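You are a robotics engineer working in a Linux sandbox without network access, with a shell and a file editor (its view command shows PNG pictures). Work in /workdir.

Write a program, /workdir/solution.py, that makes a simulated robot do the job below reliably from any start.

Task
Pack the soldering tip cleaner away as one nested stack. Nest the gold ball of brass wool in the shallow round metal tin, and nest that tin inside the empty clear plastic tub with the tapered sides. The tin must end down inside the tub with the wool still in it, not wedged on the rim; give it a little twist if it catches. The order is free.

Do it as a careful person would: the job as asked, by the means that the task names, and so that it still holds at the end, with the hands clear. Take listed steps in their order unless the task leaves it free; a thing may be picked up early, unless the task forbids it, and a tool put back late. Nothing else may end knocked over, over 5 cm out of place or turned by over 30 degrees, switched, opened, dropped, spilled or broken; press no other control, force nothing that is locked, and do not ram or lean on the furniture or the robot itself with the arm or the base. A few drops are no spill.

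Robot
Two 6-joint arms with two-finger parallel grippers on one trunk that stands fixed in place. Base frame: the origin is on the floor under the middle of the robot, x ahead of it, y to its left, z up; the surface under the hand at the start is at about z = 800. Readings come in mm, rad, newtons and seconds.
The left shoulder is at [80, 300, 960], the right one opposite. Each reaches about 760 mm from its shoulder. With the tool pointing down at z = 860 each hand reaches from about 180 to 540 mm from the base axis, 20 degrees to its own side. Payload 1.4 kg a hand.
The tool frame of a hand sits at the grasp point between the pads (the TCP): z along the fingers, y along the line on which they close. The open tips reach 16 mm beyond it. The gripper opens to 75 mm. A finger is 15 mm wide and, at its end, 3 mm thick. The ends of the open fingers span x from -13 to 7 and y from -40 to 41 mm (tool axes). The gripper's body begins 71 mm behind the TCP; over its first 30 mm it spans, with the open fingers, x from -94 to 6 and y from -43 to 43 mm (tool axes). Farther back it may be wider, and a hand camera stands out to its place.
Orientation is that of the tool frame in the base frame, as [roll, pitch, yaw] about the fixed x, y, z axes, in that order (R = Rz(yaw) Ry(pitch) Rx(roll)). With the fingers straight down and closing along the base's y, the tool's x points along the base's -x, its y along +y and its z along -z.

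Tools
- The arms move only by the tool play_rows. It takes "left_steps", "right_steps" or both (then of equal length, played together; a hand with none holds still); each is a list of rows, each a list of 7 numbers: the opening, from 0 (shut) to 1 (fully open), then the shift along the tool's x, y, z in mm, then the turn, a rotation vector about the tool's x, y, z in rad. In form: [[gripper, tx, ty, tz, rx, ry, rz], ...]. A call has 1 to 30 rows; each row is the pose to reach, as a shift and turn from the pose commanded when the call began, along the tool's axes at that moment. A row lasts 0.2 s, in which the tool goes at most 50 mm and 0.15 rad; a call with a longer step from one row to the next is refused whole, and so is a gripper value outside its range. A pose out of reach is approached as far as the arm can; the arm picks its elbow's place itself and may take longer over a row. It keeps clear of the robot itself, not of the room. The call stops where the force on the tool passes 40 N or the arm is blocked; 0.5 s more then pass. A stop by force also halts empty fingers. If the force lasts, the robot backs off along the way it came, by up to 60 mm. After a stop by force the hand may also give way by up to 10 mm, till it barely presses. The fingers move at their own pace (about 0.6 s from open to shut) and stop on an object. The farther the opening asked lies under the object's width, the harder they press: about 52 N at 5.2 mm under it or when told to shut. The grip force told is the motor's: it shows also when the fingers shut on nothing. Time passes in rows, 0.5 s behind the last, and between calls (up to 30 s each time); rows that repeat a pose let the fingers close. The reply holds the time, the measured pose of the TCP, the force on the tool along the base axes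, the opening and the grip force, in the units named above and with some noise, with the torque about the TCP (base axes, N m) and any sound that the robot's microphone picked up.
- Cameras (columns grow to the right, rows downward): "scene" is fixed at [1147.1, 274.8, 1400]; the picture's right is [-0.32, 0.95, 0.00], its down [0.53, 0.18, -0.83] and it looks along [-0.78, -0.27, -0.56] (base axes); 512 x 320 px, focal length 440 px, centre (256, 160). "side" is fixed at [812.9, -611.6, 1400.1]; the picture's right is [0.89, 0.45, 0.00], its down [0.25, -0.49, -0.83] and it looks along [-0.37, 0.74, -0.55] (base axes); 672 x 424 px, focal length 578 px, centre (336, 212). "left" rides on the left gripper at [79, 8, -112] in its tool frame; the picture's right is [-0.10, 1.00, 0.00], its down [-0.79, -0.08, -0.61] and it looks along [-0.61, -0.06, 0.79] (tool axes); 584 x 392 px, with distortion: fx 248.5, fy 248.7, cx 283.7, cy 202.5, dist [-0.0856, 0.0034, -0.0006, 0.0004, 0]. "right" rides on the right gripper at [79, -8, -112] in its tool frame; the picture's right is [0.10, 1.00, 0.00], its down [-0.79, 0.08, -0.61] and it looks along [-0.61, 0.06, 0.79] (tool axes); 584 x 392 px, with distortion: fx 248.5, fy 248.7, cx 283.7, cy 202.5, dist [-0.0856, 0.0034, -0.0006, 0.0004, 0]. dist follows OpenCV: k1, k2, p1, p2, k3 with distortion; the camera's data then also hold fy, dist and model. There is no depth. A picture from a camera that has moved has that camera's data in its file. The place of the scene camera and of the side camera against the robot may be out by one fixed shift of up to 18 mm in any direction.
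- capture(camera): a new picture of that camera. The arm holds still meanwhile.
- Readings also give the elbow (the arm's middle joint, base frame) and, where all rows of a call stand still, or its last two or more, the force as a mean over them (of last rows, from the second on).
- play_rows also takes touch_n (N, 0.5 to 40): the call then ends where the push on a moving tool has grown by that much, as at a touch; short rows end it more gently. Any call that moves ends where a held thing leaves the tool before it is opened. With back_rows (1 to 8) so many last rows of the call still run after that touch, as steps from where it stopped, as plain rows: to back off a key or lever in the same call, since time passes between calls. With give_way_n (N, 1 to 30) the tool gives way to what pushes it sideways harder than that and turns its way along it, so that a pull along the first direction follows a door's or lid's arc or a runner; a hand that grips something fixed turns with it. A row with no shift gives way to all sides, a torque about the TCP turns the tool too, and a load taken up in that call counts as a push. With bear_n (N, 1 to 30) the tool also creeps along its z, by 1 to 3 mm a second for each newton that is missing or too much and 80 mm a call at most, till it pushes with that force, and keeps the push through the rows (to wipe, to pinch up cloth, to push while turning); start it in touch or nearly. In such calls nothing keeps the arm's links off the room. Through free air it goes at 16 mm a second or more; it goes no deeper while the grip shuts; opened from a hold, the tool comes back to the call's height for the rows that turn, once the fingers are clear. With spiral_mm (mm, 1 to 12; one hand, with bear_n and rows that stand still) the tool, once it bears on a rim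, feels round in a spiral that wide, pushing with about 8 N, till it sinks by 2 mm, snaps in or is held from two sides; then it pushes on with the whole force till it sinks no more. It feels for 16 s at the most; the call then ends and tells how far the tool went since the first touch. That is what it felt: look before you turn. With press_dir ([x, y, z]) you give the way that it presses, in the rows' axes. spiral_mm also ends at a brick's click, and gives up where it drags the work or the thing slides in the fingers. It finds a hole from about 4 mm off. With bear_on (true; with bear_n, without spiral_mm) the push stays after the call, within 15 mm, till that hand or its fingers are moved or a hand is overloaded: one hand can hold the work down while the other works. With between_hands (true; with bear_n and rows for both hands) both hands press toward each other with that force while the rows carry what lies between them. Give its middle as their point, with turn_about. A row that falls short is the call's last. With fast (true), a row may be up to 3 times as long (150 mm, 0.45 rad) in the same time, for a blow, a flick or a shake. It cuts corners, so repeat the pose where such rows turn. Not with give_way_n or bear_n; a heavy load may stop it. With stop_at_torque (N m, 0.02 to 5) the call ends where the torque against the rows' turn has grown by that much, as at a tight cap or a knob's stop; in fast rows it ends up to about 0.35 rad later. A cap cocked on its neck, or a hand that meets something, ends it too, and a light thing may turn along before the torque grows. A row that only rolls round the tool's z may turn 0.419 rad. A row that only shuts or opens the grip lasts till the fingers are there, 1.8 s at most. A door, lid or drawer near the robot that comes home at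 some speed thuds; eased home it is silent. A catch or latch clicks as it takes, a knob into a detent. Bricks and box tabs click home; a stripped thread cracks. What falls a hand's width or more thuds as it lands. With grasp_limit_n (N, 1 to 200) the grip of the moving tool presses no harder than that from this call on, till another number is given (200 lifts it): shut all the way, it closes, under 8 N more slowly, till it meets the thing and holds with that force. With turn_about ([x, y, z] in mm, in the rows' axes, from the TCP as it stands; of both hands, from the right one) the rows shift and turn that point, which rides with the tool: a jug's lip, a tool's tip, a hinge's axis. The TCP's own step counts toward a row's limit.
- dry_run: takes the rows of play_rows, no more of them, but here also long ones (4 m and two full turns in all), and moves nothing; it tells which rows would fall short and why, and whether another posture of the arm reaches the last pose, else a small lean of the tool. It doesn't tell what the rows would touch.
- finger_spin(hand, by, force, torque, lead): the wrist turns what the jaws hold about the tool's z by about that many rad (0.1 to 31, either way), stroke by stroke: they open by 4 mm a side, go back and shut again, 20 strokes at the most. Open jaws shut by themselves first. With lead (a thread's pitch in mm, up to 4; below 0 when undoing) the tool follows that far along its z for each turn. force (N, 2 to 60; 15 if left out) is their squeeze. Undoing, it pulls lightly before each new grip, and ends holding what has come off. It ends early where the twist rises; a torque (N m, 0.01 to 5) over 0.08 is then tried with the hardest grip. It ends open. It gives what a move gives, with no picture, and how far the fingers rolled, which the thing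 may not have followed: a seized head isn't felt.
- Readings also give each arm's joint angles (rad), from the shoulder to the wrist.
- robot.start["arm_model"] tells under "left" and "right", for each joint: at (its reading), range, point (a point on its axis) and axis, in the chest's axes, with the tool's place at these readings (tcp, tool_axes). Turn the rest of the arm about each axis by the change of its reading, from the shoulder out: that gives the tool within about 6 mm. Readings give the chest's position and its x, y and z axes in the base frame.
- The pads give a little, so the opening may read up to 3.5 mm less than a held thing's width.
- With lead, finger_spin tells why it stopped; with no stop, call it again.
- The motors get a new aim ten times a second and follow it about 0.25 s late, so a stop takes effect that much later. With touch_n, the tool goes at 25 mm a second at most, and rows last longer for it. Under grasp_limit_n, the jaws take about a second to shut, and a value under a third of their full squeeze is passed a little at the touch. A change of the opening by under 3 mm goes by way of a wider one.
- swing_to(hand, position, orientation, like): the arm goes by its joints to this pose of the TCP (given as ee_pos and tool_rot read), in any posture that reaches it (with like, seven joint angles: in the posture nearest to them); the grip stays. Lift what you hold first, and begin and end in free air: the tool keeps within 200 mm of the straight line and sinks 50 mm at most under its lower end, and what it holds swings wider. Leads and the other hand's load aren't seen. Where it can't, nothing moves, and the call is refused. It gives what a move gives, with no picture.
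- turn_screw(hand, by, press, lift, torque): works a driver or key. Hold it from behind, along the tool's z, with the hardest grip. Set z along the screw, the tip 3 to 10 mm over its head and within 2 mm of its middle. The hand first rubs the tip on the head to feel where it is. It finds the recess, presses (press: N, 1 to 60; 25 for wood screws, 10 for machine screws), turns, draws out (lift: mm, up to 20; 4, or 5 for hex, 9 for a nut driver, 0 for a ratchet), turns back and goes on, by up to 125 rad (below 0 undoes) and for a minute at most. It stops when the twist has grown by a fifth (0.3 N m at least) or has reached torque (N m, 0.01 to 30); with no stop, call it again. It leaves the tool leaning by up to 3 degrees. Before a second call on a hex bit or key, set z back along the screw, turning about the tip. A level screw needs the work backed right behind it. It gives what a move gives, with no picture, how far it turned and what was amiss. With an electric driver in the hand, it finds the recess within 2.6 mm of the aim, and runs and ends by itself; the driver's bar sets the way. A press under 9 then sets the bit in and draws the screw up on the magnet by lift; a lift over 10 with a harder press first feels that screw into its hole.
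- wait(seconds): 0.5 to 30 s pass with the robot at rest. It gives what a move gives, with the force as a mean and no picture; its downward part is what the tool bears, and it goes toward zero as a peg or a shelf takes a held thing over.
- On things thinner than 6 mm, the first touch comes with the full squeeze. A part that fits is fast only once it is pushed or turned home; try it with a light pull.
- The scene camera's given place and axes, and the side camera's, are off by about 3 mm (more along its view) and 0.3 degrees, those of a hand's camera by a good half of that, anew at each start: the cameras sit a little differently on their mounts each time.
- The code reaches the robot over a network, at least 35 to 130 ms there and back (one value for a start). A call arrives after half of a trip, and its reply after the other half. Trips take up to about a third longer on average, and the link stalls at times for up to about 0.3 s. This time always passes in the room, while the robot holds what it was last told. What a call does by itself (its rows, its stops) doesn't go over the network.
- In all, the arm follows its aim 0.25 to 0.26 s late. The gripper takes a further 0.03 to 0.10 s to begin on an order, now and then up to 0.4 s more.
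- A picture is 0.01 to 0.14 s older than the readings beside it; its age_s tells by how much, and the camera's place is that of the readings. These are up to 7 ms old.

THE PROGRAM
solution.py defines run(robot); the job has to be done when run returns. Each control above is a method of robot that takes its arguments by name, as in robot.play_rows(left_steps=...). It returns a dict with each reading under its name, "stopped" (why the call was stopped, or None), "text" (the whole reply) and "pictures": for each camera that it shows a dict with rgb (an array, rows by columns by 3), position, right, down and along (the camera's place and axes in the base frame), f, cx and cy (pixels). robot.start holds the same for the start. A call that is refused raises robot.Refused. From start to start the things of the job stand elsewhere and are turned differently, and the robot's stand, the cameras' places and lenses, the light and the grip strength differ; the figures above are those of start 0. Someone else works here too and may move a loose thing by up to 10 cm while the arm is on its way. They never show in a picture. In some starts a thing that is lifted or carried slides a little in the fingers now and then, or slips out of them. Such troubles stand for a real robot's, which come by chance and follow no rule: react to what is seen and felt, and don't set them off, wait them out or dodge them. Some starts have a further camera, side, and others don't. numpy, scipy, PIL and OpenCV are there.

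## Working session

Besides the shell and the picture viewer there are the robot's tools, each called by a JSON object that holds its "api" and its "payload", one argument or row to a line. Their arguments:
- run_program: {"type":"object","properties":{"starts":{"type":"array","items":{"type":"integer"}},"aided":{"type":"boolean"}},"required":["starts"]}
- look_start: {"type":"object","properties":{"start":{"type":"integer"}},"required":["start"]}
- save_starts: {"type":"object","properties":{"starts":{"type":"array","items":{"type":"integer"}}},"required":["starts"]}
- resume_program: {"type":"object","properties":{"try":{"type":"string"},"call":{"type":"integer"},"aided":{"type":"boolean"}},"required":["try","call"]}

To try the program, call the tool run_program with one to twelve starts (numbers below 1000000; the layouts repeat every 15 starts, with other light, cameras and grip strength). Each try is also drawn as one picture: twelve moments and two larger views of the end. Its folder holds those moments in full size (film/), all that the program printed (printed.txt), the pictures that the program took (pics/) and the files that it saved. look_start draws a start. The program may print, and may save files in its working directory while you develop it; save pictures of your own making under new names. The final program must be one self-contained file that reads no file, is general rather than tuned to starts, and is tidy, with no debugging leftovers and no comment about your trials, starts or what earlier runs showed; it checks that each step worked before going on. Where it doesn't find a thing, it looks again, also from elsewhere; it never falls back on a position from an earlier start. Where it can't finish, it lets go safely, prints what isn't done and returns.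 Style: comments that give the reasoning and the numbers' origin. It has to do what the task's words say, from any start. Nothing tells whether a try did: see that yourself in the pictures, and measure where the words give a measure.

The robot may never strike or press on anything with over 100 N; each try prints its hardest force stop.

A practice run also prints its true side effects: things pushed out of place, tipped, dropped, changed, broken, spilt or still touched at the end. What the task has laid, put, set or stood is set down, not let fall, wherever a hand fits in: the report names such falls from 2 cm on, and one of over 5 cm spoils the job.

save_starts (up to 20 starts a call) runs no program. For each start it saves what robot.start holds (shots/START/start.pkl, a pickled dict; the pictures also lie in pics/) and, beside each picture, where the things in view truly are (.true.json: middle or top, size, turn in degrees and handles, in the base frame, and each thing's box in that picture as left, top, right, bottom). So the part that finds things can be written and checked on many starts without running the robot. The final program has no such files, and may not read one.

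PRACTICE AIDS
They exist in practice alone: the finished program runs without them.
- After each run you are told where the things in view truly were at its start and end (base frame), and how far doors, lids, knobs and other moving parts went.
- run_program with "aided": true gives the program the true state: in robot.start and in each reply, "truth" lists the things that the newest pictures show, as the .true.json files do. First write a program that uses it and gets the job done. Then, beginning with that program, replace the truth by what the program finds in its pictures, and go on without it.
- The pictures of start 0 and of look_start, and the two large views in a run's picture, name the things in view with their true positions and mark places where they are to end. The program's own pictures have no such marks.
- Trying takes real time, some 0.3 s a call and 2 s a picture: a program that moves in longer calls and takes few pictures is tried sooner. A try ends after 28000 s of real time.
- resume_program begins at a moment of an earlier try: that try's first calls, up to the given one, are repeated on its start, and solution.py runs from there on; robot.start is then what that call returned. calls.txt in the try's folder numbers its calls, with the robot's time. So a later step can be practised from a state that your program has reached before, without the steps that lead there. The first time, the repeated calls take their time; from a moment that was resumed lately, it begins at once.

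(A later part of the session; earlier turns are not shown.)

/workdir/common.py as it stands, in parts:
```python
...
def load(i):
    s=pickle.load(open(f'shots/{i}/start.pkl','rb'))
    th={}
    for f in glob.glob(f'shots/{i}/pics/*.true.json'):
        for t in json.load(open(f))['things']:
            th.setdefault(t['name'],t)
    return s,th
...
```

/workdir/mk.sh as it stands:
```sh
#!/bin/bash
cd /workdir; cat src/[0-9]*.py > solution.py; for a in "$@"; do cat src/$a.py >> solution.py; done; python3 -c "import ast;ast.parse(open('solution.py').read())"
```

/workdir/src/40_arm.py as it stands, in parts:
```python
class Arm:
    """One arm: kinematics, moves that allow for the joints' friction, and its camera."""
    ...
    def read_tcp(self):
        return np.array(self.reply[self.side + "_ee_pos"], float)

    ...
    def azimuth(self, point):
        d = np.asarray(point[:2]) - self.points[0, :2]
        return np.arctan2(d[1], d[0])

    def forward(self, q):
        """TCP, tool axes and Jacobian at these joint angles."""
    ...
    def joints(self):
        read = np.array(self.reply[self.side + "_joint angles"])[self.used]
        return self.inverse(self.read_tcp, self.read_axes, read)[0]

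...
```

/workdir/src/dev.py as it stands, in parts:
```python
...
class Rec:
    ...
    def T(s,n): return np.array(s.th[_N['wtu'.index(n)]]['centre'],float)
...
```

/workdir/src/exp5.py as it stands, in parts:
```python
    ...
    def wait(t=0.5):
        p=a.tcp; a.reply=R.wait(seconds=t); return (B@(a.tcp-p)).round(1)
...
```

```bash
cd /workdir; for s in 2 3 12 13 14; do echo "== $s"; grep -v "fit \|match\|search\|aimed" runs/023_start$s/notes.txt | cut -c1-190; done
```

```text
== 2
9 mount [1.6 1.9 2.6]
18 TROUBLE pick the wool has been moved ool626,-184,813/0 tin630,-50,812/0 tub642,73,824/0
29 mount [1.9 1.8 3. ]
52 PICKED wool right tilt 44 skew -0.0 tips up 11.2 fwd -0.4 lat -0.1 w 49.6 ool626,-184,813/0 tin630,-50,812/0 tub642,73,824/0
62 sunk True [-1.4  0.2 -1.1] ool628,-49,844/2 tin630,-50,812/0 tub642,73,824/0
64 sunk True [ 0.9  1.  -2.7] ool631,-48,841/1 tin630,-50,812/0 tub642,73,824/0
69 sunk True [-2.5 -0.6 -1.7] ool628,-50,829/2 tin629,-50,812/0 tub642,73,824/0
74 RELEASED ool629,-50,817/0 tin629,-50,812/0 tub642,73,824/0
76 seated True ool629,-50,817/0 tin629,-50,812/0 tub642,73,824/0
87 mount [-1.7 -0.5  0.4]
112 PICKED full left tilt 51 skew -0.0 tips up 14.6 fwd -4.0 lat 0.1 w 59.1 ool629,-50,817/0 tin629,-51,812/0 tub642,73,824/0
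113 TROUBLE aim the left arm was stopped: stopped in row 10 (left hand): the held thing left the tool; the ool628,-49,817/0 tin628,-50,812/0 tub642,73,824/0
122 mount [-1.7 -0.1  0.4]
124 seated True ool628,-49,817/0 tin628,-50,812/0 tub642,73,824/0
148 PICKED full left tilt 52 skew 0.4 tips up 14.4 fwd -0.7 lat 0.8 w 58.3 ool628,-50,817/0 tin628,-51,812/0 tub642,73,824/0
157 sunk True [-0.1  0.3  0.7] ool643,74,876/1 tin643,74,871/1 tub642,73,824/0
159 sunk True [-0.2  1.  -0.9] ool643,74,873/1 tin642,74,869/1 tub642,73,824/0
166 sunk True [-0.8  0.2  0.3] ool644,74,842/3 tin642,74,838/3 tub642,73,824/0
170 RELEASED ool639,76,821/0 tin639,76,816/0 tub642,74,824/0
172 seated True ool639,76,821/0 tin639,76,816/0 tub642,74,824/0
175 END ool639,76,821/0 tin639,76,816/0 tub642,74,824/0
== 3
9 mount [2.8 0.2 0.9]
20 mount [-0.6 -1.2 -1.6]
44 PICKED wool left tilt 51 skew -0.0 tips up 11.8 fwd -0.1 lat 1.8 w 49.9 ool626,76,813/0 tin620,-50,812/0 tub608,-173,824/0
53 sunk True [-1.   0.2 -0.5] ool619,-50,845/1 tin620,-50,812/0 tub608,-173,824/0
55 sunk True [ 0.1 -0.9 -3.4] ool620,-51,842/1 tin620,-50,812/0 tub608,-173,824/0
59 sunk True [-1.   2.3 -4.3] ool618,-50,826/2 tin619,-49,812/0 tub608,-173,824/0
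63 RELEASED ool618,-49,817/0 tin619,-49,812/0 tub608,-173,824/0
65 seated True ool618,-49,817/0 tin619,-49,812/0 tub608,-173,824/0
90 PICKED full right tilt 42 skew -0.0 tips up 16.1 fwd 1.9 lat 2.2 w 58.9 ool620,-50,817/0 tin620,-50,813/0 tub608,-173,824/0
91 TROUBLE aim the right arm was stopped: stopped in row 10 (right hand): the held thing left the tool; t ool615,-50,817/0 tin616,-49,812/0 tub608,-173,824/0
100 mount [2.6 0.3 0.6]
102 seated True ool615,-50,817/0 tin616,-49,812/0 tub608,-173,824/0
129 PICKED full right tilt 41 skew -0.0 tips up 13.4 fwd -1.2 lat 1.9 w 58.5 ool618,-52,817/0 tin617,-51,813/0 tub608,-173,824/0
130 TROUBLE aim the right arm was stopped: stopped in row 10 (right hand): the held thing left the tool; t ool618,-50,817/0 tin617,-51,812/0 tub608,-173,824/0
139 mount [2.3 0.4 0.8]
141 seated True ool618,-50,817/0 tin617,-51,812/0 tub608,-173,824/0
175 PICKED full right tilt 43 skew 0.4 tips up 14.3 fwd 1.3 lat 2.4 w 57.7 ool619,-52,817/0 tin619,-53,812/0 tub608,-173,824/0
176 TROUBLE aim the right arm was stopped: stopped in row 10 (right hand): the held thing left the tool; t ool613,-55,817/0 tin613,-55,812/0 tub608,-173,824/0
185 mount [1.9 0.3 0.3]
187 seated True ool613,-55,817/0 tin613,-55,812/0 tub608,-173,824/0
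211 PICKED full right tilt 42 skew -0.4 tips up 14.0 fwd 0.5 lat 1.8 w 59.3 ool613,-57,817/0 tin614,-57,812/0 tub608,-173,824/0
213 TROUBLE aim the right arm was stopped: stopped in row 3 (right hand): the held thing left the tool; th ool609,-53,817/0 tin609,-53,812/0 tub608,-173,824/0
222 mount [2.4 0.5 0.7]
224 seated True ool609,-53,817/0 tin609,-53,812/0 tub608,-173,824/0
248 PICKED full right tilt 39 skew -0.0 tips up 15.0 fwd -0.1 lat 2.1 w 58.1 ool610,-55,817/0 tin610,-56,813/0 tub608,-173,824/0
256 sunk True [-1.5 -0.8  0.2] ool608,-177,873/1 tin609,-177,869/1 tub608,-173,824/0
262 sunk True [ 0.2  0.6 -1.4] ool610,-174,872/1 tin611,-174,867/1 tub608,-173,824/0
270 sunk True [-4.2 -1.9 -1.5] ool606,-174,833/4 tin607,-174,828/4 tub608,-173,824/0
275 RELEASED ool604,-175,821/0 tin604,-175,816/0 tub607,-174,824/0
277 seated True ool604,-175,821/0 tin604,-175,816/0 tub607,-174,824/0
280 END ool604,-175,821/0 tin604,-175,816/0 tub607,-174,824/0
== 12
9 mount [ 1.9 -1.2  0.4]
35 PICKED wool right tilt 48 skew -0.0 tips up 11.7 fwd 0.1 lat -0.0 w 50.3 ool616,-132,813/0 tin630,0,812/0 tub642,123,824/0
44 sunk True [ 0.3 -0.3 -1.5] ool631,0,843/1 tin630,0,812/0 tub642,123,824/0
45 sunk True [ 0.5 -0.3 -1.9] ool631,0,843/1 tin630,0,812/0 tub642,123,824/0
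50 sunk True [ 0.  -0.1  0. ] ool631,0,830/1 tin630,0,812/0 tub642,123,824/0
54 RELEASED ool630,-1,817/0 tin630,0,812/0 tub642,123,824/0
56 seated True ool630,-1,817/0 tin630,0,812/0 tub642,123,824/0
67 mount [ 1.  -1.2  1.9]
89 PICKED full left tilt 48 skew 0.0 tips up 17.2 fwd -3.5 lat 0.7 w 58.9 ool630,-2,817/0 tin629,-2,813/0 tub642,123,824/0
90 TROUBLE aim the left arm was stopped: stopped in row 10 (left hand): the held thing left the tool; the ool625,0,829/28 tin625,0,812/0 tub642,123,824/0
99 mount [ 1.6 -0.8  1.9]
101 seated False ool625,0,829/28 tin625,0,812/0 tub642,123,824/0
132 sunk True [-2.3  1.3  0.6] ool499,96,826/32 tin622,-1,812/0 tub642,123,824/0
134 SET DOWN ool488,90,813/0 tin622,-1,812/0 tub642,123,824/0
134 TROUBLE work the wool did not go down into the tin ool488,90,813/0 tin622,-1,812/0 tub642,123,824/0
143 mount [ 1.4 -0.5  1.6]
170 PICKED wool left tilt 49 skew 0.4 tips up 12.1 fwd 3.6 lat 1.3 w 49.8 ool488,88,813/0 tin622,-1,812/0 tub642,123,824/0
177 sunk True [-0.9  1.  -0.9] ool620,-2,845/0 tin622,-1,812/0 tub642,123,824/0
179 sunk True [-0.9  0.4 -0.5] ool621,-2,845/0 tin622,-1,812/0 tub642,123,824/0
183 sunk True [-0.7 -0.2 -2.5] ool622,-3,828/1 tin621,-2,812/0 tub642,123,824/0
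187 RELEASED ool621,-3,817/0 tin621,-3,812/0 tub642,123,824/0
189 seated True ool621,-3,817/0 tin621,-3,812/0 tub642,123,824/0
213 PICKED full left tilt 48 skew 0.4 tips up 16.1 fwd -0.3 lat 1.7 w 59.1 ool621,-3,817/0 tin621,-3,812/0 tub642,123,824/0
222 sunk True [ 2.6 -1.5  1.3] ool646,124,875/2 tin646,124,870/2 tub642,123,824/0
226 sunk True [-1.1  0.4 -2.7] ool643,125,870/1 tin643,125,866/1 tub642,123,824/0
234 sunk True [-2.3  0.5 -1.1] ool642,125,836/1 tin642,125,832/1 tub642,123,824/0
238 RELEASED ool641,125,821/0 tin641,125,816/0 tub642,124,824/0
240 seated True ool641,125,821/0 tin641,125,816/0 tub642,124,824/0
243 END ool641,125,821/0 tin641,125,816/0 tub642,124,824/0
== 13
9 mount [ 0.3  0.4 -1.7]
35 PICKED wool right tilt 48 skew -0.0 tips up 12.0 fwd -0.1 lat 2.5 w 49.0 ool624,-128,813/0 tin630,0,812/0 tub642,123,824/0
43 sunk True [-0.9 -1.2 -0.1] ool628,0,846/1 tin630,0,812/0 tub642,123,824/0
45 sunk True [-0.2  0.5 -1.5] ool630,1,843/1 tin630,0,812/0 tub642,123,824/0
49 sunk True [-0.   0.4 -0.1] ool630,1,830/1 tin629,0,812/0 tub642,123,824/0
53 RELEASED ool629,0,817/0 tin629,0,812/0 tub642,123,824/0
55 seated True ool629,0,817/0 tin629,0,812/0 tub642,123,824/0
66 mount [-1.6  3.8  1.6]
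99 PICKED full left tilt 45 skew 0.0 tips up 17.9 fwd -3.7 lat -0.7 w 59.3 ool630,1,817/0 tin630,1,812/0 tub642,123,824/0
100 TROUBLE aim the left arm was stopped: stopped in row 11 (left hand): the held thing left the tool; the ool627,1,817/0 tin627,1,812/0 tub642,123,824/0
109 mount [-1.   4.   1.5]
111 seated True ool627,1,817/0 tin627,1,812/0 tub642,123,824/0
135 PICKED full left tilt 44 skew -0.0 tips up 16.8 fwd -2.3 lat -1.1 w 59.3 ool628,3,817/0 tin628,3,813/0 tub642,123,824/0
143 sunk True [-1.4  0.4  0.1] ool642,127,877/0 tin642,126,873/0 tub642,123,824/0
146 sunk True [-0.4  0.7  0.3] ool643,126,875/0 tin643,126,871/0 tub642,123,824/0
148 sunk True [-0.1 -0.9  0. ] ool642,124,875/0 tin642,123,871/0 tub642,123,824/0
157 sunk True [-2.1  0.8 -0.2] ool641,124,837/3 tin640,124,832/3 tub642,123,824/0
161 RELEASED ool640,124,821/0 tin640,124,816/0 tub643,123,824/0
163 seated True ool640,124,821/0 tin640,124,816/0 tub643,123,824/0
166 END ool640,124,821/0 tin640,124,816/0 tub643,123,824/0
== 14
9 mount [0.4 1.4 3.4]
35 PICKED wool right tilt 49 skew -0.0 tips up 13.2 fwd 3.2 lat 0.1 w 50.5 ool631,-62,813/0 tin618,49,812/0 tub642,173,824/0
44 sunk True [-2.  -0.2 -2.6] ool617,49,843/1 tin618,49,812/0 tub642,173,824/0
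48 sunk True [ 0.2 -0.7 -3.7] ool618,51,841/1 tin618,49,812/0 tub642,173,824/0
60 sunk False [18.7 11.2  9.2] ool635,62,838/4 tin621,51,812/0 tub642,173,824/0
77 sunk True [-3.5 -1.3 -2.2] ool616,49,844/3 tin621,51,812/0 tub642,173,824/0
82 sunk True [-3.3 -1.1 -1.2] ool616,49,844/3 tin621,51,812/0 tub642,173,824/0
85 sunk False [-1.7  0.4  8.5] ool617,50,837/3 tin621,51,812/0 tub642,173,824/0
91 sunk False [ 0.2  0.9 12.7] ool625,55,859/1 tin621,51,812/0 tub642,173,824/0
92 sunk False [ 0.8  1.2 14.1] ool625,55,859/1 tin621,51,812/0 tub642,173,824/0
93 sunk False [ 0.5  0.9 14.1] ool625,55,859/1 tin621,51,812/0 tub642,173,824/0
94 sunk False [ 0.6  1.  14.2] ool625,55,859/1 tin621,51,812/0 tub642,173,824/0
95 sunk False [ 0.7  1.  14.1] ool625,55,859/1 tin621,51,812/0 tub642,173,824/0
96 sunk False [ 1.2  1.3 13.9] ool625,55,859/1 tin621,51,812/0 tub642,173,824/0
97 sunk False [ 1.   1.5 13.9] ool625,55,859/1 tin621,51,812/0 tub642,173,824/0
98 sunk False [ 0.6  1.2 14.1] ool625,54,858/1 tin621,51,812/0 tub642,173,824/0
98 TROUBLE aim the wool does not come to rest over the tin ool625,54,858/1 tin621,51,812/0 tub642,173,824/0
121 sunk False [6.9 2.5 2.2] ool637,-58,813/1 tin621,51,812/0 tub642,173,824/0
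124 SET DOWN ool637,-58,813/0 tin621,51,812/0 tub642,173,824/0
133 mount [-0.3  1.6  3.1]
157 PICKED wool right tilt 50 skew -0.0 tips up 14.1 fwd 1.5 lat -0.1 w 50.2 ool637,-58,813/0 tin621,51,812/0 tub642,173,824/0
169 sunk True [  0.1   0.2 -10.3] ool620,52,835/1 tin621,51,812/0 tub642,173,824/0
171 sunk True [ 0.  -0.7 -8.5] ool620,52,836/1 tin621,51,812/0 tub642,173,824/0
177 sunk True [-1.1 -1.6 -1.6] ool619,52,827/2 tin620,52,812/0 tub642,173,824/0
181 RELEASED ool621,52,817/0 tin620,52,812/0 tub642,173,824/0
183 seated True ool621,52,817/0 tin620,52,812/0 tub642,173,824/0
194 mount [-0.1 -1.3 -1.7]
226 PICKED full left tilt 43 skew 0.0 tips up 11.0 fwd -1.6 lat 2.4 w 58.6 ool620,51,817/0 tin619,50,813/0 tub642,173,824/0
237 sunk True [-0.4  0.5 -2.1] ool644,175,872/0 tin643,174,867/0 tub642,173,824/0
238 sunk True [-0.2  0.7 -1.8] ool643,175,871/0 tin643,174,867/0 tub642,173,824/0
248 sunk True [-0.7  1.1 -0.8] ool644,175,840/2 tin643,175,835/2 tub642,173,824/0
254 RELEASED ool640,176,821/0 tin640,176,816/0 tub642,175,824/0
256 seated True ool640,176,821/0 tin640,176,816/0 tub642,175,824/0
259 END ool640,176,821/0 tin640,176,816/0 tub642,175,824/0
```

```bash
cd /workdir; cat > t17.py <<'E'
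import pickle,sys,numpy as np,glob
for run in sys.argv[1:]:
    log=pickle.load(open(f'runs/{run}/log.pkl','rb'))
    for i,e in enumerate(log):
        r=e['reply']
        if r.get('stopped'):
            side='left' if 'left_steps' in e['kw'] else 'right'
            for j in (i-2,i-1,i):
                q=log[j]; rr=q['reply']; t=q['truth'].get('tip cleaner tin',{})
                if q['name']=='play_rows':
                    print(run,j,len(q['kw'][side+'_steps']),'t',rr['time'],'pos',rr[side+'_ee_pos'],'w',rr[side+'_gripper_width'],'F',rr[side+'_grasp_force'],t.get('centre'),t.get('tilt'))
            print('   ',r['stopped']); print('   ',[l for l in r['text'].split('\n') if 'sound' in l.lower() or 'thud' in l.lower()])
E
python3 t17.py 023_start3 023_start12 023_start13 022_start5; sed -n 1,200p runs/023_start3/calls.txt | sed -n '88,93p' | cut -c1-400
```

```text
023_start3 89 3 t 116.6 pos [615.5, -52.9, 836.0] w 58.9 F 20.8 [620.0, -50.0, 813.0] 0
023_start3 91 10 t 119.7 pos [614.0, -52.6, 902.0] w 32.4 F 0.0 [616.0, -49.0, 812.0] 0
    stopped in row 10 (right hand): the held thing left the tool; the commanded pose is now the measured one
    []
023_start3 128 3 t 173.1 pos [610.4, -55.6, 833.4] w 58.5 F 27.0 [617.0, -51.0, 813.0] 0
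023_start3 130 10 t 176.6 pos [608.4, -56.4, 905.3] w 34.3 F 0.1 [617.0, -51.0, 812.0] 0
    stopped in row 10 (right hand): the held thing left the tool; the commanded pose is now the measured one
    []
023_start3 174 3 t 236.8 pos [615.8, -57.7, 834.2] w 57.7 F 21.6 [619.0, -53.0, 812.0] 0
023_start3 176 10 t 239.8 pos [609.3, -59.2, 892.5] w 33.9 F 0.1 [613.0, -55.0, 812.0] 0
    stopped in row 10 (right hand): the held thing left the tool; the commanded pose is now the measured one
    []
023_start3 212 10 t 295.5 pos [603.7, -59.8, 895.2] w 55.4 F 0.1 [609.0, -53.0, 819.0] 13
023_start3 213 3 t 296.7 pos [604.7, -60.4, 909.5] w 35.5 F 0.1 [609.0, -53.0, 812.0] 0
    stopped in row 3 (right hand): the held thing left the tool; the commanded pose is now the measured one
    []
023_start12 88 3 t 112.8 pos [622.8, -1.5, 831.6] w 58.9 F 25.3 [629.0, -2.0, 813.0] 0
023_start12 90 10 t 115.6 pos [622.7, 0.2, 893.2] w 33.7 F 0.1 [625.0, 0.0, 812.0] 0
    stopped in row 10 (left hand): the held thing left the tool; the commanded pose is now the measured one
    []
023_start13 98 3 t 122.4 pos [619.0, -5.3, 850.0] w 59.3 F 21.0 [630.0, 1.0, 812.0] 0
023_start13 100 11 t 125.4 pos [618.9, -5.9, 911.6] w 35.7 F 0.1 [627.0, 1.0, 812.0] 0
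    stopped in row 11 (left hand): the held thing left the tool; the commanded pose is now the measured one
    []
022_start5 102 2 t 149.1 pos [566.6, 140.3, 892.4] w 57.0 F 22.6 [569.0, 136.0, 880.0] 2
022_start5 103 2 t 150.1 pos [566.3, 141.0, 895.8] w 57.0 F 22.1 [569.0, 136.0, 883.0] 2
022_start5 104 15 t 154.2 pos [687.4, 180.6, 893.2] w 41.0 F 0.1 [689.0, 175.0, 816.0] 0
    stopped in row 15 (left hand): the held thing left the tool; the commanded pose is now the measured one
    []
88 113.9 s capture
89 116.6 s play_rows
90 116.7 s capture
91 119.7 s play_rows
92 121.3 s play_rows
93 125.2 s play_rows
```

```bash
cd /workdir; cat > solution.py <<'E'
import numpy as np
from scipy.spatial.transform import Rotation
def tin(r):
    t=r.get('truth') or []
    if isinstance(t,dict): t=t['things']
    return [(x['centre'],x['tilt']) for x in t if x['name']=='tip cleaner tin']
def run(robot):
    r=robot.wait(seconds=0.5)
    for k in range(14):
        R=Rotation.from_euler('xyz',r['right_tool_rot']).as_matrix()
        d=R.T@np.array([0,0,7.0])
        r=robot.play_rows(right_steps=[[0.0,*map(float,d),0,0,0]]*2)
        print(k,r['time'],r['right_ee_pos'],r['right_gripper_width'],r['right_grasp_force'],tin(r),r['stopped'])
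        if r['stopped']: break
E
```

```text
(no output)
```

{"api": "resume_program", "payload": {
  "try": "023_start3",
  "call": 90,
  "aided": true
}}

```text
start 3: the program ran to its end; ended at 125 s after 8 calls; force stops 0; side effects: none; picture: runs/024_start3/film.png
truly, at the start (base frame, mm): brass wool middle [626.0, 77.0, 813.0], turned -163.0 degrees; tip cleaner tin middle [620.0, -50.0, 812.0], turned 90.0 degrees; plastic tub middle [608.0, -173.0, 824.0], turned 43.0 degrees; orange-ringed screwdriver bit middle [418.0, -328.0, 815.0], turned 46.0 degrees; yellow-ringed screwdriver bit middle [424.0, -334.0, 815.0], turned 46.0 degrees; green-ringed screwdriver bit middle [444.0, -289.0, 815.0], turned 46.0 degrees; black-ringed screwdriver bit middle [430.0, -340.0, 815.0], turned 46.0 degrees; cross-head screwdriver middle [400.0, -233.0, 813.0], turned 45.0 degrees; fuse box lid middle [353.0, 368.0, 840.0], turned to -0.0 degrees (shut 0.0, open 110.0); sticky note middle [467.0, -280.0, 824.0], turned 46.0 degrees; white-ringed screwdriver bit middle [468.0, -312.0, 815.0], turned 46.0 degrees; fuse box middle [353.0, 368.0, 827.0], turned 0.0 degrees; bit case lid middle [468.0, -272.0, 821.0], turned to -0.0 degrees (shut 0.0, open 150.0); bit case middle [466.0, -271.0, 810.0], turned 46.0 degrees; wire offcut middle [361.0, -359.0, 800.0], turned 90.0 degrees; pump plunger middle [328.0, 252.0, 807.0], slid to -0.0 (shut 0.0, open 18.0)
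truly, at the end (base frame, mm): brass wool middle [612.0, -55.0, 817.0], turned -176.0 degrees; tip cleaner tin middle [612.0, -55.0, 812.0], turned 92.0 degrees; plastic tub middle [608.0, -173.0, 824.0], turned 43.0 degrees; sooted glass fuse middle [654.0, 8.0, 803.0], turned 125.0 degrees; lamp driver board middle [725.0, -40.0, 809.0], turned 109.0 degrees; fuse box lid middle [353.0, 368.0, 840.0], turned to -0.0 degrees (shut 0.0, open 110.0); precision screwdriver middle [506.0, -109.0, 805.0], turned 46.0 degrees; fuse box middle [353.0, 368.0, 827.0], turned 0.0 degrees; pouch zip middle [508.0, 37.0, 817.0], slid to 0.0 (shut 0.0, open 110.0); hair straightener middle [463.0, -61.0, 808.0], turned 38.0 degrees; ratchet screwdriver middle [336.0, 329.0, 828.0], turned 9.0 degrees; pump plunger middle [328.0, 252.0, 807.0], slid to -0.0 (shut 0.0, open 18.0); soldering iron middle [380.0, 216.0, 817.0], turned 10.0 degrees; multimeter dial middle [378.0, 438.0, 861.0], turned to 0.0 degrees (shut 0.0, open 180.0); small nut middle [637.0, -204.0, 801.0], turned 100.0 degrees; radio board middle [715.0, 65.0, 809.0], turned 66.0 degrees
truly, parts that move: fuse box lid turns from 0 (shut) to 110 (open) degrees: -0 at the start, -0 to -0 on the way, -0 at the end; bit case lid turns from 0 (shut) to 150 (open) degrees: -0 at the start, -0 to -0 on the way, -0 at the end; pump plunger slides from 0 (shut) to 18 (open) mm: -0 at the start, -0 to -0 on the way, -0 at the end; soldering iron switch slides from 0 (shut) to 6 (open) mm: -0 at the start, -0 to -0 on the way, -0 at the end; multimeter dial turns from 0 (shut) to 180 (open) degrees: 0 at the start, 0 to 0 on the way, 0 at the end; heat-sink clip jaw turns from 0 (shut) to 22 (open) degrees: -0 at the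 start, -0 to -0 on the way, -0 at the end; bit case latch turns from 0 (shut) to 75 (open) degrees: 0 at the start, 0 to 0 on the way, 0 at the end; soldering gun trigger slides from 0 (shut) to 6 (open) mm: -0 at the start, -0 to -0 on the way, -0 at the end
0 118.7 [614.0, -53.6, 836.5] 58.9 20.1 [([618.0, -51.0, 813.0], 1)] None
1 119.7 [613.5, -53.5, 837.5] 58.9 20.9 [([617.0, -51.0, 813.0], 1)] None
2 120.6 [610.5, -54.3, 837.7] 58.9 20.5 [([614.0, -52.0, 813.0], 2)] None
3 121.6 [609.8, -55.2, 841.3] 58.9 20.9 [([613.0, -53.0, 817.0], 2)] None
4 122.5 [607.8, -55.9, 847.1] 58.9 21.2 [([611.0, -54.0, 822.0], 2)] None
5 123.5 [608.2, -55.7, 855.1] 58.9 21.0 [([612.0, -53.0, 831.0], 2)] None
6 125.3 [612.1, -54.3, 872.4] 35.9 0.1 [([612.0, -55.0, 812.0], 0)] stopped in row 2 (right hand): the held thing left the tool; the commanded pose is now the measured one
```

```bash
cd /workdir; cat > solution.py <<'E'
import numpy as np
from scipy.spatial.transform import Rotation
def tin(r):
    t=r.get('truth') or []
    if isinstance(t,dict): t=t['things']
    return [(x['centre'],x['tilt']) for x in t if x['name']=='tip cleaner tin']
def run(robot):
    r=robot.play_rows(right_steps=[[0.0,0,0,0,0,0,0]]*3,grasp_limit_n=200)
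    for k in range(14):
        R=Rotation.from_euler('xyz',r['right_tool_rot']).as_matrix()
        d=R.T@np.array([0,0,9.0])
        r=robot.play_rows(right_steps=[[0.0,*map(float,d),0,0,0]]*2)
        print(k,r['time'],r['right_ee_pos'],r['right_gripper_width'],r['right_grasp_force'],tin(r),r['stopped'])
        if r['stopped']: break
E
```

```text
(no output)
```

{"api": "resume_program", "payload": {
  "try": "023_start3",
  "call": 90,
  "aided": true
}}

```text
start 3: the program ran to its end; ended at 124 s after 7 calls; force stops 0; side effects: none; picture: runs/025_start3/film.png
truly, at the start (base frame, mm): brass wool middle [626.0, 77.0, 813.0], turned -163.0 degrees; tip cleaner tin middle [620.0, -50.0, 812.0], turned 90.0 degrees; plastic tub middle [608.0, -173.0, 824.0], turned 43.0 degrees; orange-ringed screwdriver bit middle [418.0, -328.0, 815.0], turned 46.0 degrees; yellow-ringed screwdriver bit middle [424.0, -334.0, 815.0], turned 46.0 degrees; green-ringed screwdriver bit middle [444.0, -289.0, 815.0], turned 46.0 degrees; black-ringed screwdriver bit middle [430.0, -340.0, 815.0], turned 46.0 degrees; cross-head screwdriver middle [400.0, -233.0, 813.0], turned 45.0 degrees; fuse box lid middle [353.0, 368.0, 840.0], turned to -0.0 degrees (shut 0.0, open 110.0); sticky note middle [467.0, -280.0, 824.0], turned 46.0 degrees; white-ringed screwdriver bit middle [468.0, -312.0, 815.0], turned 46.0 degrees; fuse box middle [353.0, 368.0, 827.0], turned 0.0 degrees; bit case lid middle [468.0, -272.0, 821.0], turned to -0.0 degrees (shut 0.0, open 150.0); bit case middle [466.0, -271.0, 810.0], turned 46.0 degrees; wire offcut middle [361.0, -359.0, 800.0], turned 90.0 degrees; pump plunger middle [328.0, 252.0, 807.0], slid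 to -0.0 (shut 0.0, open 18.0)
truly, at the end (base frame, mm): brass wool middle [611.0, -51.0, 817.0], turned -178.0 degrees; tip cleaner tin middle [611.0, -52.0, 812.0], turned 92.0 degrees; plastic tub middle [608.0, -173.0, 824.0], turned 43.0 degrees; sooted glass fuse middle [654.0, 8.0, 803.0], turned 125.0 degrees; lamp driver board middle [725.0, -40.0, 809.0], turned 109.0 degrees; fuse box lid middle [353.0, 368.0, 840.0], turned to -0.0 degrees (shut 0.0, open 110.0); precision screwdriver middle [506.0, -109.0, 805.0], turned 46.0 degrees; fuse box middle [353.0, 368.0, 827.0], turned 0.0 degrees; pouch zip middle [508.0, 37.0, 817.0], slid to 0.0 (shut 0.0, open 110.0); hair straightener middle [463.0, -61.0, 808.0], turned 38.0 degrees; ratchet screwdriver middle [336.0, 329.0, 828.0], turned 9.0 degrees; pump plunger middle [328.0, 252.0, 807.0], slid to -0.0 (shut 0.0, open 18.0); soldering iron middle [380.0, 216.0, 817.0], turned 10.0 degrees; multimeter dial middle [378.0, 438.0, 861.0], turned to 0.0 degrees (shut 0.0, open 180.0); small nut middle [637.0, -204.0, 801.0], turned 100.0 degrees; soldering iron rest middle [464.0, 236.0, 817.0], turned 7.0 degrees
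truly, parts that move: fuse box lid turns from 0 (shut) to 110 (open) degrees: -0 at the start, -0 to -0 on the way, -0 at the end; bit case lid turns from 0 (shut) to 150 (open) degrees: -0 at the start, -0 to -0 on the way, -0 at the end; pump plunger slides from 0 (shut) to 18 (open) mm: -0 at the start, -0 to -0 on the way, -0 at the end; pouch zip slides from 0 (shut) to 110 (open) mm: 0 at the start, 0 to 0 on the way, 0 at the end; multimeter dial turns from 0 (shut) to 180 (open) degrees: 0 at the start, 0 to 0 on the way, 0 at the end
0 118.8 [615.1, -53.0, 836.5] 58.5 53.4 [([619.0, -51.0, 813.0], 0)] None
1 119.7 [610.8, -54.5, 837.8] 58.5 53.2 [([615.0, -52.0, 814.0], 2)] None
2 120.7 [609.3, -55.5, 842.5] 58.5 53.4 [([613.0, -53.0, 818.0], 2)] None
3 121.7 [607.8, -56.5, 847.8] 58.5 53.1 [([611.0, -54.0, 823.0], 3)] None
4 122.6 [608.0, -55.9, 859.1] 48.8 0.0 [([611.0, -52.0, 812.0], 0)] None
5 123.7 [611.6, -54.9, 874.4] 0.0 42.5 [([611.0, -52.0, 812.0], 0)] stopped in row 2 (right hand): the held thing left the tool; the commanded pose is now the measured one
```

```bash
cd /workdir; ./mk.sh dev; cat steps.py; python3 steps.py 023_start14 40 100 | cut -c1-200
```

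```text
import pickle,sys,numpy as np
from scipy.spatial.transform import Rotation
np.set_printoptions(linewidth=200,suppress=True,precision=1,floatmode='fixed')
L=pickle.load(open('runs/'+sys.argv[1]+'/log.pkl','rb')); lo,hi=int(sys.argv[2]),int(sys.argv[3]); prev=L[0]['reply']
for i,e in enumerate(L):
    if e['name']!='play_rows': continue
    r=e['reply']; s='left' if 'left_steps' in e['kw'] else 'right'; rows=e['kw'][s+'_steps']
    if lo<=i<=hi:
        p0,p1=np.array(prev[s+'_ee_pos']),np.array(r[s+'_ee_pos']); A=Rotation.from_euler('xyz',prev[s+'_tool_rot']).as_matrix()
        h=(p0-[80,300 if s=='left' else -300,0])*[1,1,0]; h/=np.linalg.norm(h); B=np.array([h,np.cross([0,0,1],h),[0,0,1]])
        T=e['truth']
        print(i,e['tag'][:12],len(rows),'cmd',B@A@rows[-1][1:4],'got',B@(p1-p0),'z %.1f'%p1[2],'F',B@r[s+'_force'],'w',r[s+'_gripper_width'],*([np.array(T[n]['centre'],int)%100 for n in ('brass wool','tip cleaner tin','plastic tub')] if len(sys.argv)>4 else []))
    prev=r
40 aim 2 cmd [-3.0  1.8 -6.0] got [-1.5  1.8 -3.6] z 877.3 F [ 1.6 -1.3  1.1] w 50.5
41 aim 2 cmd [ 3.1 -0.1 -0.7] got [ 1.7 -0.0 -0.9] z 876.4 F [-2.8 -0.6  1.7] w 50.5
42 aim 2 cmd [-2.1  0.0 -3.2] got [-1.2  0.3 -2.0] z 874.4 F [ 0.1 -0.3  1.8] w 50.5
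43 aim 2 cmd [ 2.7 -0.0  0.2] got [ 2.4  0.2 -0.6] z 873.8 F [ 0.8 -1.2  0.9] w 50.5
44 aim 2 cmd [-3.0  0.1 -2.4] got [-4.2  0.5 -7.1] z 866.7 F [-4.4  0.0 -0.9] w 50.5
46 aim 2 cmd [ 5.4 -0.1  2.9] got [3.9 0.1 2.7] z 869.4 F [-4.8 -0.5  0.2] w 50.5
47 aim 2 cmd [-2.9  0.1 -2.3] got [-2.3  0.6 -4.5] z 864.9 F [-2.8  0.3  0.0] w 50.5
48 aim 2 cmd [-0.1 -3.9  0.0] got [ 0.0 -1.8  0.1] z 865.0 F [-1.9  0.2  0.9] w 50.5
49 lower_into 2 cmd [ 3.6 -0.1 -2.1] got [ 3.7 -0.4  1.5] z 866.5 F [-2.3  0.5  0.6] w 50.5
50 lower_into 2 cmd [-3.2  3.1 -5.2] got [-1.9  1.9 -3.3] z 863.2 F [ 2.2 -0.3  0.8] w 50.5
51 lower_into 2 cmd [-1.4  0.0 -4.3] got [-0.3  0.1 -1.4] z 861.8 F [-3.1  0.0  1.7] w 50.5
52 lower_into 2 cmd [-1.2 -3.1 -3.7] got [-0.1 -1.7 -0.1] z 861.7 F [-2.2  1.1  2.5] w 50.5
53 lower_into 2 cmd [-1.0  3.3 -3.7] got [ 0.8  1.3 -0.3] z 861.4 F [-6.7  0.0  0.9] w 50.5
54 lower_into 2 cmd [ 7.2 -0.1  2.5] got [ 6.6  0.2 -0.1] z 861.3 F [-14.5  -0.2   1.0] w 50.5
55 lower_into 2 cmd [-1.9  0.1 -2.6] got [0.6 0.7 0.2] z 861.5 F [ 1.1 -0.3  2.4] w 50.5
56 lower_into 2 cmd [ 6.3 -0.1  2.0] got [ 2.7  0.0 -0.4] z 861.1 F [-11.4  -0.6   1.2] w 50.5
57 lower_into 2 cmd [-2.4 -3.2 -2.8] got [ 0.4 -2.2  0.4] z 861.5 F [2.0 0.3 2.5] w 50.5
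58 lower_into 2 cmd [ 6.1 -0.1  2.0] got [ 3.7 -1.0  0.6] z 862.1 F [4.6 0.3 1.7] w 50.5
59 lower_into 2 cmd [ 0.0 -0.0 -3.7] got [ 1.1  0.8 -0.6] z 861.5 F [-3.1  1.2  3.6] w 50.5
60 lower_into 2 cmd [ 0.0 -0.0 -3.5] got [2.1 0.2 0.1] z 861.6 F [1.1 0.9 3.4] w 50.5
61 aim 7 cmd [ 3.4 -0.0 79.7] got [-0.6 -0.5 42.4] z 904.0 F [ 6.1  0.2 -0.9] w 50.5
62 aim 4 cmd [-20.7   2.3 -12.0] got [-20.6   2.4  -0.8] z 903.2 F [-5.2  0.5 -1.5] w 50.5
64 aim 2 cmd [ 3.7 -4.4 -3.1] got [ 3.4 -3.1  2.2] z 905.4 F [-5.7 -0.6 -0.3] w 50.5
65 aim 2 cmd [-0.0  0.0 -5.0] got [ 0.7  0.3 -1.2] z 904.2 F [ 0.8 -0.1  0.5] w 50.5
66 aim 2 cmd [-0.0  0.0 -5.0] got [-1.1 -0.2 -9.6] z 894.6 F [-8.5 -0.2 -1.4] w 50.5
67 aim 2 cmd [-5.3  3.5 -8.2] got [-2.9  0.6 -4.4] z 890.2 F [-13.0   0.5   0.4] w 50.5
68 aim 2 cmd [ 1.2 -0.0 -4.0] got [-0.9  1.4 -6.6] z 883.6 F [-7.9  0.3 -0.5] w 50.5
69 aim 2 cmd [-0.0  0.0 -5.0] got [ 0.4  0.3 -2.5] z 881.1 F [-6.5  0.1  0.5] w 50.5
70 aim 2 cmd [-0.0  0.0 -4.6] got [-0.3 -0.1 -6.2] z 874.9 F [-9.8  0.2 -0.7] w 50.5
71 aim 2 cmd [-0.0  0.0 -2.1] got [ 0.2  0.3 -3.5] z 871.4 F [-8.4  0.7 -0.4] w 50.5
72 aim 2 cmd [-0.0  0.0 -2.0] got [ 0.1 -0.3 -0.1] z 871.3 F [-3.4 -0.4  0.7] w 50.5
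73 aim 2 cmd [-0.0  0.0 -2.0] got [-0.3 -0.3 -3.9] z 867.4 F [-8.7 -0.5  0.0] w 50.2
74 aim 2 cmd [ 0.0 -0.0 -0.0] got [ 0.1 -0.1  0.1] z 867.5 F [-8.5 -0.9  0.6] w 50.2
75 aim 2 cmd [ 0.0 -0.0 -0.0] got [0.0 0.0 0.0] z 867.5 F [-7.6 -0.7 -0.6] w 50.2
76 aim 2 cmd [ 0.0 -0.0 -0.0] got [0.0 0.0 0.0] z 867.5 F [-7.8 -0.6 -0.1] w 50.2
77 aim 2 cmd [ 0.0 -0.0 -0.0] got [0.0 0.0 0.0] z 867.5 F [-7.8  0.5 -0.1] w 50.2
79 aim 2 cmd [ 0.0 -0.0 -0.0] got [ 0.1  0.0 -0.1] z 867.4 F [-7.7  0.5 -0.3] w 50.2
80 aim 2 cmd [ 0.0 -0.0  0.0] got [0.0 0.0 0.0] z 867.4 F [-7.2 -0.5 -0.3] w 50.2
81 aim 2 cmd [ 0.0 -0.0  0.0] got [0.0 0.0 0.0] z 867.4 F [-8.8 -0.1  0.0] w 50.2
82 aim 2 cmd [ 0.0 -0.0  0.0] got [0.0 0.0 0.0] z 867.4 F [-8.3 -0.5 -0.3] w 50.2
83 lower_into 2 cmd [-0.0  0.0 -5.0] got [-0.3  0.4 -3.5] z 863.9 F [-4.6  0.8  1.1] w 50.2
84 lower_into 2 cmd [-0.0  0.0 -4.6] got [ 1.3 -0.2 -2.6] z 861.3 F [-7.8  0.2  0.1] w 50.2
85 lower_into 2 cmd [-0.0  0.0 -3.5] got [ 1.1  0.1 -0.2] z 861.1 F [ 0.0 -0.7  2.3] w 50.2
86 aim 4 cmd [-0.7 -0.1 48.2] got [-3.8 -0.6 21.7] z 882.8 F [ 3.3  0.6 -2.1] w 50.2
87 aim 2 cmd [ 7.1 -2.7  3.7] got [ 7.1 -1.6  6.1] z 888.9 F [9.5 0.7 0.5] w 50.2
89 aim 2 cmd [  1.2  -0.1 -19.3] got [ 2.5 -0.1 -2.4] z 886.5 F [-1.5  0.4  0.0] w 50.2
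90 aim 2 cmd [ 0.0 -0.0 -5.0] got [ 0.6  0.2 -0.9] z 885.6 F [-6.7  0.4  0.0] w 50.2
91 aim 2 cmd [ 0.0 -0.0 -5.0] got [ 0.8 -0.3 -2.6] z 883.0 F [1.1 0.4 0.8] w 50.2
99 set_down 11 cmd [-57.1 -98.1  27.6] got [-57.9 -95.7   7.4] z 890.4 F [6.5 0.4 0.1] w 50.2
100 set_down 2 cmd [ -5.4  -2.7 -22.1] got [-1.3 -3.4 -3.0] z 887.4 F [-0.6  1.3  1.2] w 50.2
```

```bash
cd /workdir; cat jl.py; python3 jl.py 023_start14 right 40 100 | cut -c1-200
```

```text
from dat import *
run,side,lo,hi=sys.argv[1],sys.argv[2],int(sys.argv[3]),int(sys.argv[4])
L=pickle.load(open('runs/'+run+'/log.pkl','rb'))
class Rb: start=L[0]['reply']
arm=Arm(Rb,side); P,A=arm.read_tcp,arm.read_axes; q=arm.joints(); c=q
for i,e in enumerate(L):
    if e['name']!='play_rows': continue
    arm.reply=e['reply']
    if side+'_steps' not in e['kw']: continue
    row=np.array(e['kw'][side+'_steps'][-1]); P,A=P+A@row[1:4],A@turn(row[4:])
    q1=arm.joints(); c1=arm.inverse(P,A,q1)[0]
    f=lambda v:' '.join('%4.0f'%x for x in v[:4]*1e3)
    if lo<=i<=hi: print(i,e['tag'][:5],'dcmd',f(c1-c),'| dq',f(q1-q),'| play',f(c1-q1),'| elbow %.2f'%q1[2])
    q,c=q1,c1
40 aim dcmd    3    6   -0   13 | dq    3    2    6    0 | play    5    5   13   -5 | elbow 0.85
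41 aim dcmd   -0    6   -0  -19 | dq   -0    3    1  -12 | play    5    8   12  -12 | elbow 0.85
42 aim dcmd    0    3   -0   10 | dq    1    1    1    4 | play    4    9   11   -7 | elbow 0.85
43 aim dcmd   -0    4   -0  -16 | dq    0    6   -4  -11 | play    4    7   14  -11 | elbow 0.85
44 aim dcmd    0    0   -0   16 | dq    1    1   13    7 | play    3    6    1   -2 | elbow 0.86
46 aim dcmd   -0    3   -0  -30 | dq    0    2   -3  -18 | play    3    6    4  -14 | elbow 0.86
47 aim dcmd    0   -0    0   15 | dq    2    2    7    3 | play    2    4   -3   -2 | elbow 0.87
48 aim dcmd   -6   -0    0   -0 | dq   -3    0   -1    1 | play   -2    4   -2   -2 | elbow 0.87
49 lower dcmd   -0    9   -0  -23 | dq   -1    5   -6  -15 | play   -1    8    4  -10 | elbow 0.86
50 lower dcmd    5    5   -0   15 | dq    3    0    8    1 | play    1   13   -4    3 | elbow 0.87
51 lower dcmd    0    6   -0    5 | dq   -0    1    1   -1 | play    1   17   -6    9 | elbow 0.87
52 lower dcmd   -5    5   -0    4 | dq   -2    1   -2    2 | play   -1   21   -4   10 | elbow 0.87
53 lower dcmd    5    5   -0    3 | dq    1    2   -1   -4 | play    2   24   -3   17 | elbow 0.87
54 lower dcmd   -0    6   -0  -42 | dq    0   18  -20  -21 | play    2   13   17   -3 | elbow 0.85
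55 lower dcmd    0    2   -0    9 | dq    1   -1    4   -7 | play    1   15   14   13 | elbow 0.85
56 lower dcmd   -0    6   -0  -37 | dq    0    4    2  -19 | play    0   18   11   -5 | elbow 0.85
57 lower dcmd   -5    1    0   12 | dq   -4   -1    3   -6 | play   -1   20    8   13 | elbow 0.86
58 lower dcmd   -0    6   -0  -37 | dq   -1    8   -8  -15 | play    1   19   16   -9 | elbow 0.85
59 lower dcmd   -0    7   -0   -4 | dq    1    2    3  -11 | play   -1   24   13   -2 | elbow 0.85
60 lower dcmd   -0    6   -0   -3 | dq    0    3   -0  -13 | play   -1   27   13    8 | elbow 0.85
61 aim dcmd    0 -128    3   16 | dq   -1  -80   16   20 | play   -0  -21   -0    3 | elbow 0.87
62 aim dcmd    6   23  -85  197 | dq    4   -6  -62  183 | play    2    8  -23   18 | elbow 0.80
64 aim dcmd   -7   11    0  -24 | dq   -5    9  -18   -3 | play   -0   10   -5   -3 | elbow 0.79
65 aim dcmd   -0    8    0   -3 | dq    0   -0    8  -12 | play   -1   18  -13    6 | elbow 0.79
66 aim dcmd   -0    8    0   -3 | dq    1   18   -7    7 | play   -1    9   -6   -4 | elbow 0.79
67 aim dcmd    5    7    0   25 | dq    1    1    5    9 | play    3   15  -11   12 | elbow 0.79
68 aim dcmd   -0    9    0  -10 | dq    2   12   -3    3 | play    1   12   -8   -1 | elbow 0.79
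69 aim dcmd   -0    9    0   -4 | dq    1    1    9  -12 | play    0   19  -16    7 | elbow 0.80
70 aim dcmd   -0    8    0   -4 | dq   -0   10    1   -4 | play    0   17  -17    8 | elbow 0.80
71 aim dcmd   -0    4    0   -2 | dq    1    8   -5    0 | play   -0   12  -12    6 | elbow 0.79
72 aim dcmd   -0    3    0   -2 | dq   -0    0   -1    0 | play    0   15  -12    4 | elbow 0.79
73 aim dcmd   -0    3    0   -2 | dq   -0    6    0   -2 | play    1   12  -12    4 | elbow 0.79
74 aim dcmd   -0    0   -0   -0 | dq   -0    1   -1    1 | play    1   12  -10    3 | elbow 0.79
75 aim dcmd   -0    0    0   -0 | dq    0    0    0    0 | play    1   12  -10    3 | elbow 0.79
76 aim dcmd   -0    0    0   -0 | dq   -0    0   -0    0 | play    1   12  -10    3 | elbow 0.79
77 aim dcmd    0    0    0   -0 | dq    0    0    0    0 | play    1   12  -10    3 | elbow 0.79
79 aim dcmd    0    0   -0   -0 | dq    0    1   -2    1 | play    1   11   -9    2 | elbow 0.79
80 aim dcmd   -0    0    0   -0 | dq    0    0    0    0 | play    1   11   -9    2 | elbow 0.79
81 aim dcmd   -0    0    0   -0 | dq    0    0    0    0 | play    1   11   -9    2 | elbow 0.79
82 aim dcmd   -0    0    0   -0 | dq    0    0    0    0 | play    1   11   -9    2 | elbow 0.79
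83 lower dcmd   -0    9    0   -4 | dq    0    6   -1    0 | play    0   13   -7   -2 | elbow 0.79
84 lower dcmd   -0    8    0   -4 | dq   -0   14  -18    6 | play    1    7   11  -12 | elbow 0.77
85 lower dcmd   -0    6    0   -3 | dq    1   -1    7  -13 | play   -0   15    4   -3 | elbow 0.78
86 aim dcmd    0  -84   -2   39 | dq   -1  -44    1   37 | play    1  -25    0   -1 | elbow 0.78
87 aim dcmd   -5   -4   17  -54 | dq   -2   -5    9  -45 | play   -2  -25    8  -10 | elbow 0.79
89 aim dcmd   -0   37   -3  -19 | dq   -0    2   14  -29 | play   -2   10   -9   -1 | elbow 0.80
90 aim dcmd   -0    9   -1   -3 | dq   -0    3   -2   -2 | play   -2   16   -7   -2 | elbow 0.80
91 aim dcmd   -0    9   -1   -3 | dq   -1    4    4  -10 | play   -1   21  -11    5 | elbow 0.80
99 set_d dcmd -165 -299  460 -192 | dq -161 -256  440 -175 | play   -6  -22    9  -12 | elbow 1.25
100 set_d dcmd   -5   34   -1   14 | dq   -6    3    3    2 | play   -4   10    5   -0 | elbow 1.25
```

```bash
cd /workdir; cat > replay.py <<'E'
"""replays logged replies through the code in a source dir, collecting nudge data"""
import pickle,sys,glob,os,numpy as np
src=sys.argv[1]; out=[]
for run in sys.argv[3:]:
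    G={}; exec(''.join(open(f).read() for f in sorted(glob.glob(src+'/[0-9]*.py'))),G)
    L=pickle.load(open(f'runs/{run}/log.pkl','rb'))
    class Rb:
        start=L[0]['reply']; i=0
        class Refused(Exception): pass
        def __getattr__(s,n):
            def f(**kw):
                s.i+=1
                if s.i>=len(L) or L[s.i]['name']!=n: raise SystemError(f'diverged at {s.i}')
                return L[s.i]['reply']
            return f
    rb=Rb(); Arm=G['Arm']; nud=Arm.nudge
    def nudge(s,shift,rising=False):
        p,q,aim,way=s.tcp,s.joints(),s.aim.copy(),s.way.copy()
        h=G['heading'](s.azimuth(p)); B=np.array([h,np.cross([0,0,1],h),[0,0,1]])
        nud(s,shift,rising)
        out.append(dict(run=run,i=rb.i,tag=L[rb.i]['tag'],rising=rising,want=B@shift,got=B@(s.tcp-p),dq=s.joints()-q,dcmd=s.aim-aim,lead=aim-q,way0=way,way=s.way.copy(),q=q,jac=B@s.forward(q)[2][:3],lag=s.read_tcp[2]-s.forward(s.aim)[0][2]))
    Arm.nudge=nudge
    try: G['run'](rb)
    except SystemError as e: print(run,e)
pickle.dump(out,open(sys.argv[2],'wb'))
E
cp -r src src_old3; (python3 replay.py src_old3 n1.pkl 022_start{0,1,4,5} 023_start{2,3,6} & python3 replay.py src_old3 n2.pkl 023_start{7,8,9,10,11,12,13,14}; wait) 2>&1 | tail -20
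```

```text
The wool is in the tin, and the tin is in the tub.
The wool is in the tin, and the tin is in the tub.
The wool is in the tin, and the tin is in the tub.
The wool is in the tin, and the tin is in the tub.
The wool is in the tin, and the tin is in the tub.
The wool is in the tin, and the tin is in the tub.
The wool is in the tin, and the tin is in the tub.
The wool is in the tin, and the tin is in the tub.
The wool is in the tin, and the tin is in the tub.
The wool is in the tin, and the tin is in the tub.
The wool is in the tin, and the tin is in the tub.
The wool is in the tin, and the tin is in the tub.
The wool is in the tin, and the tin is in the tub.
The wool is in the tin, and the tin is in the tub.
The wool is in the tin, and the tin is in the tub.
```

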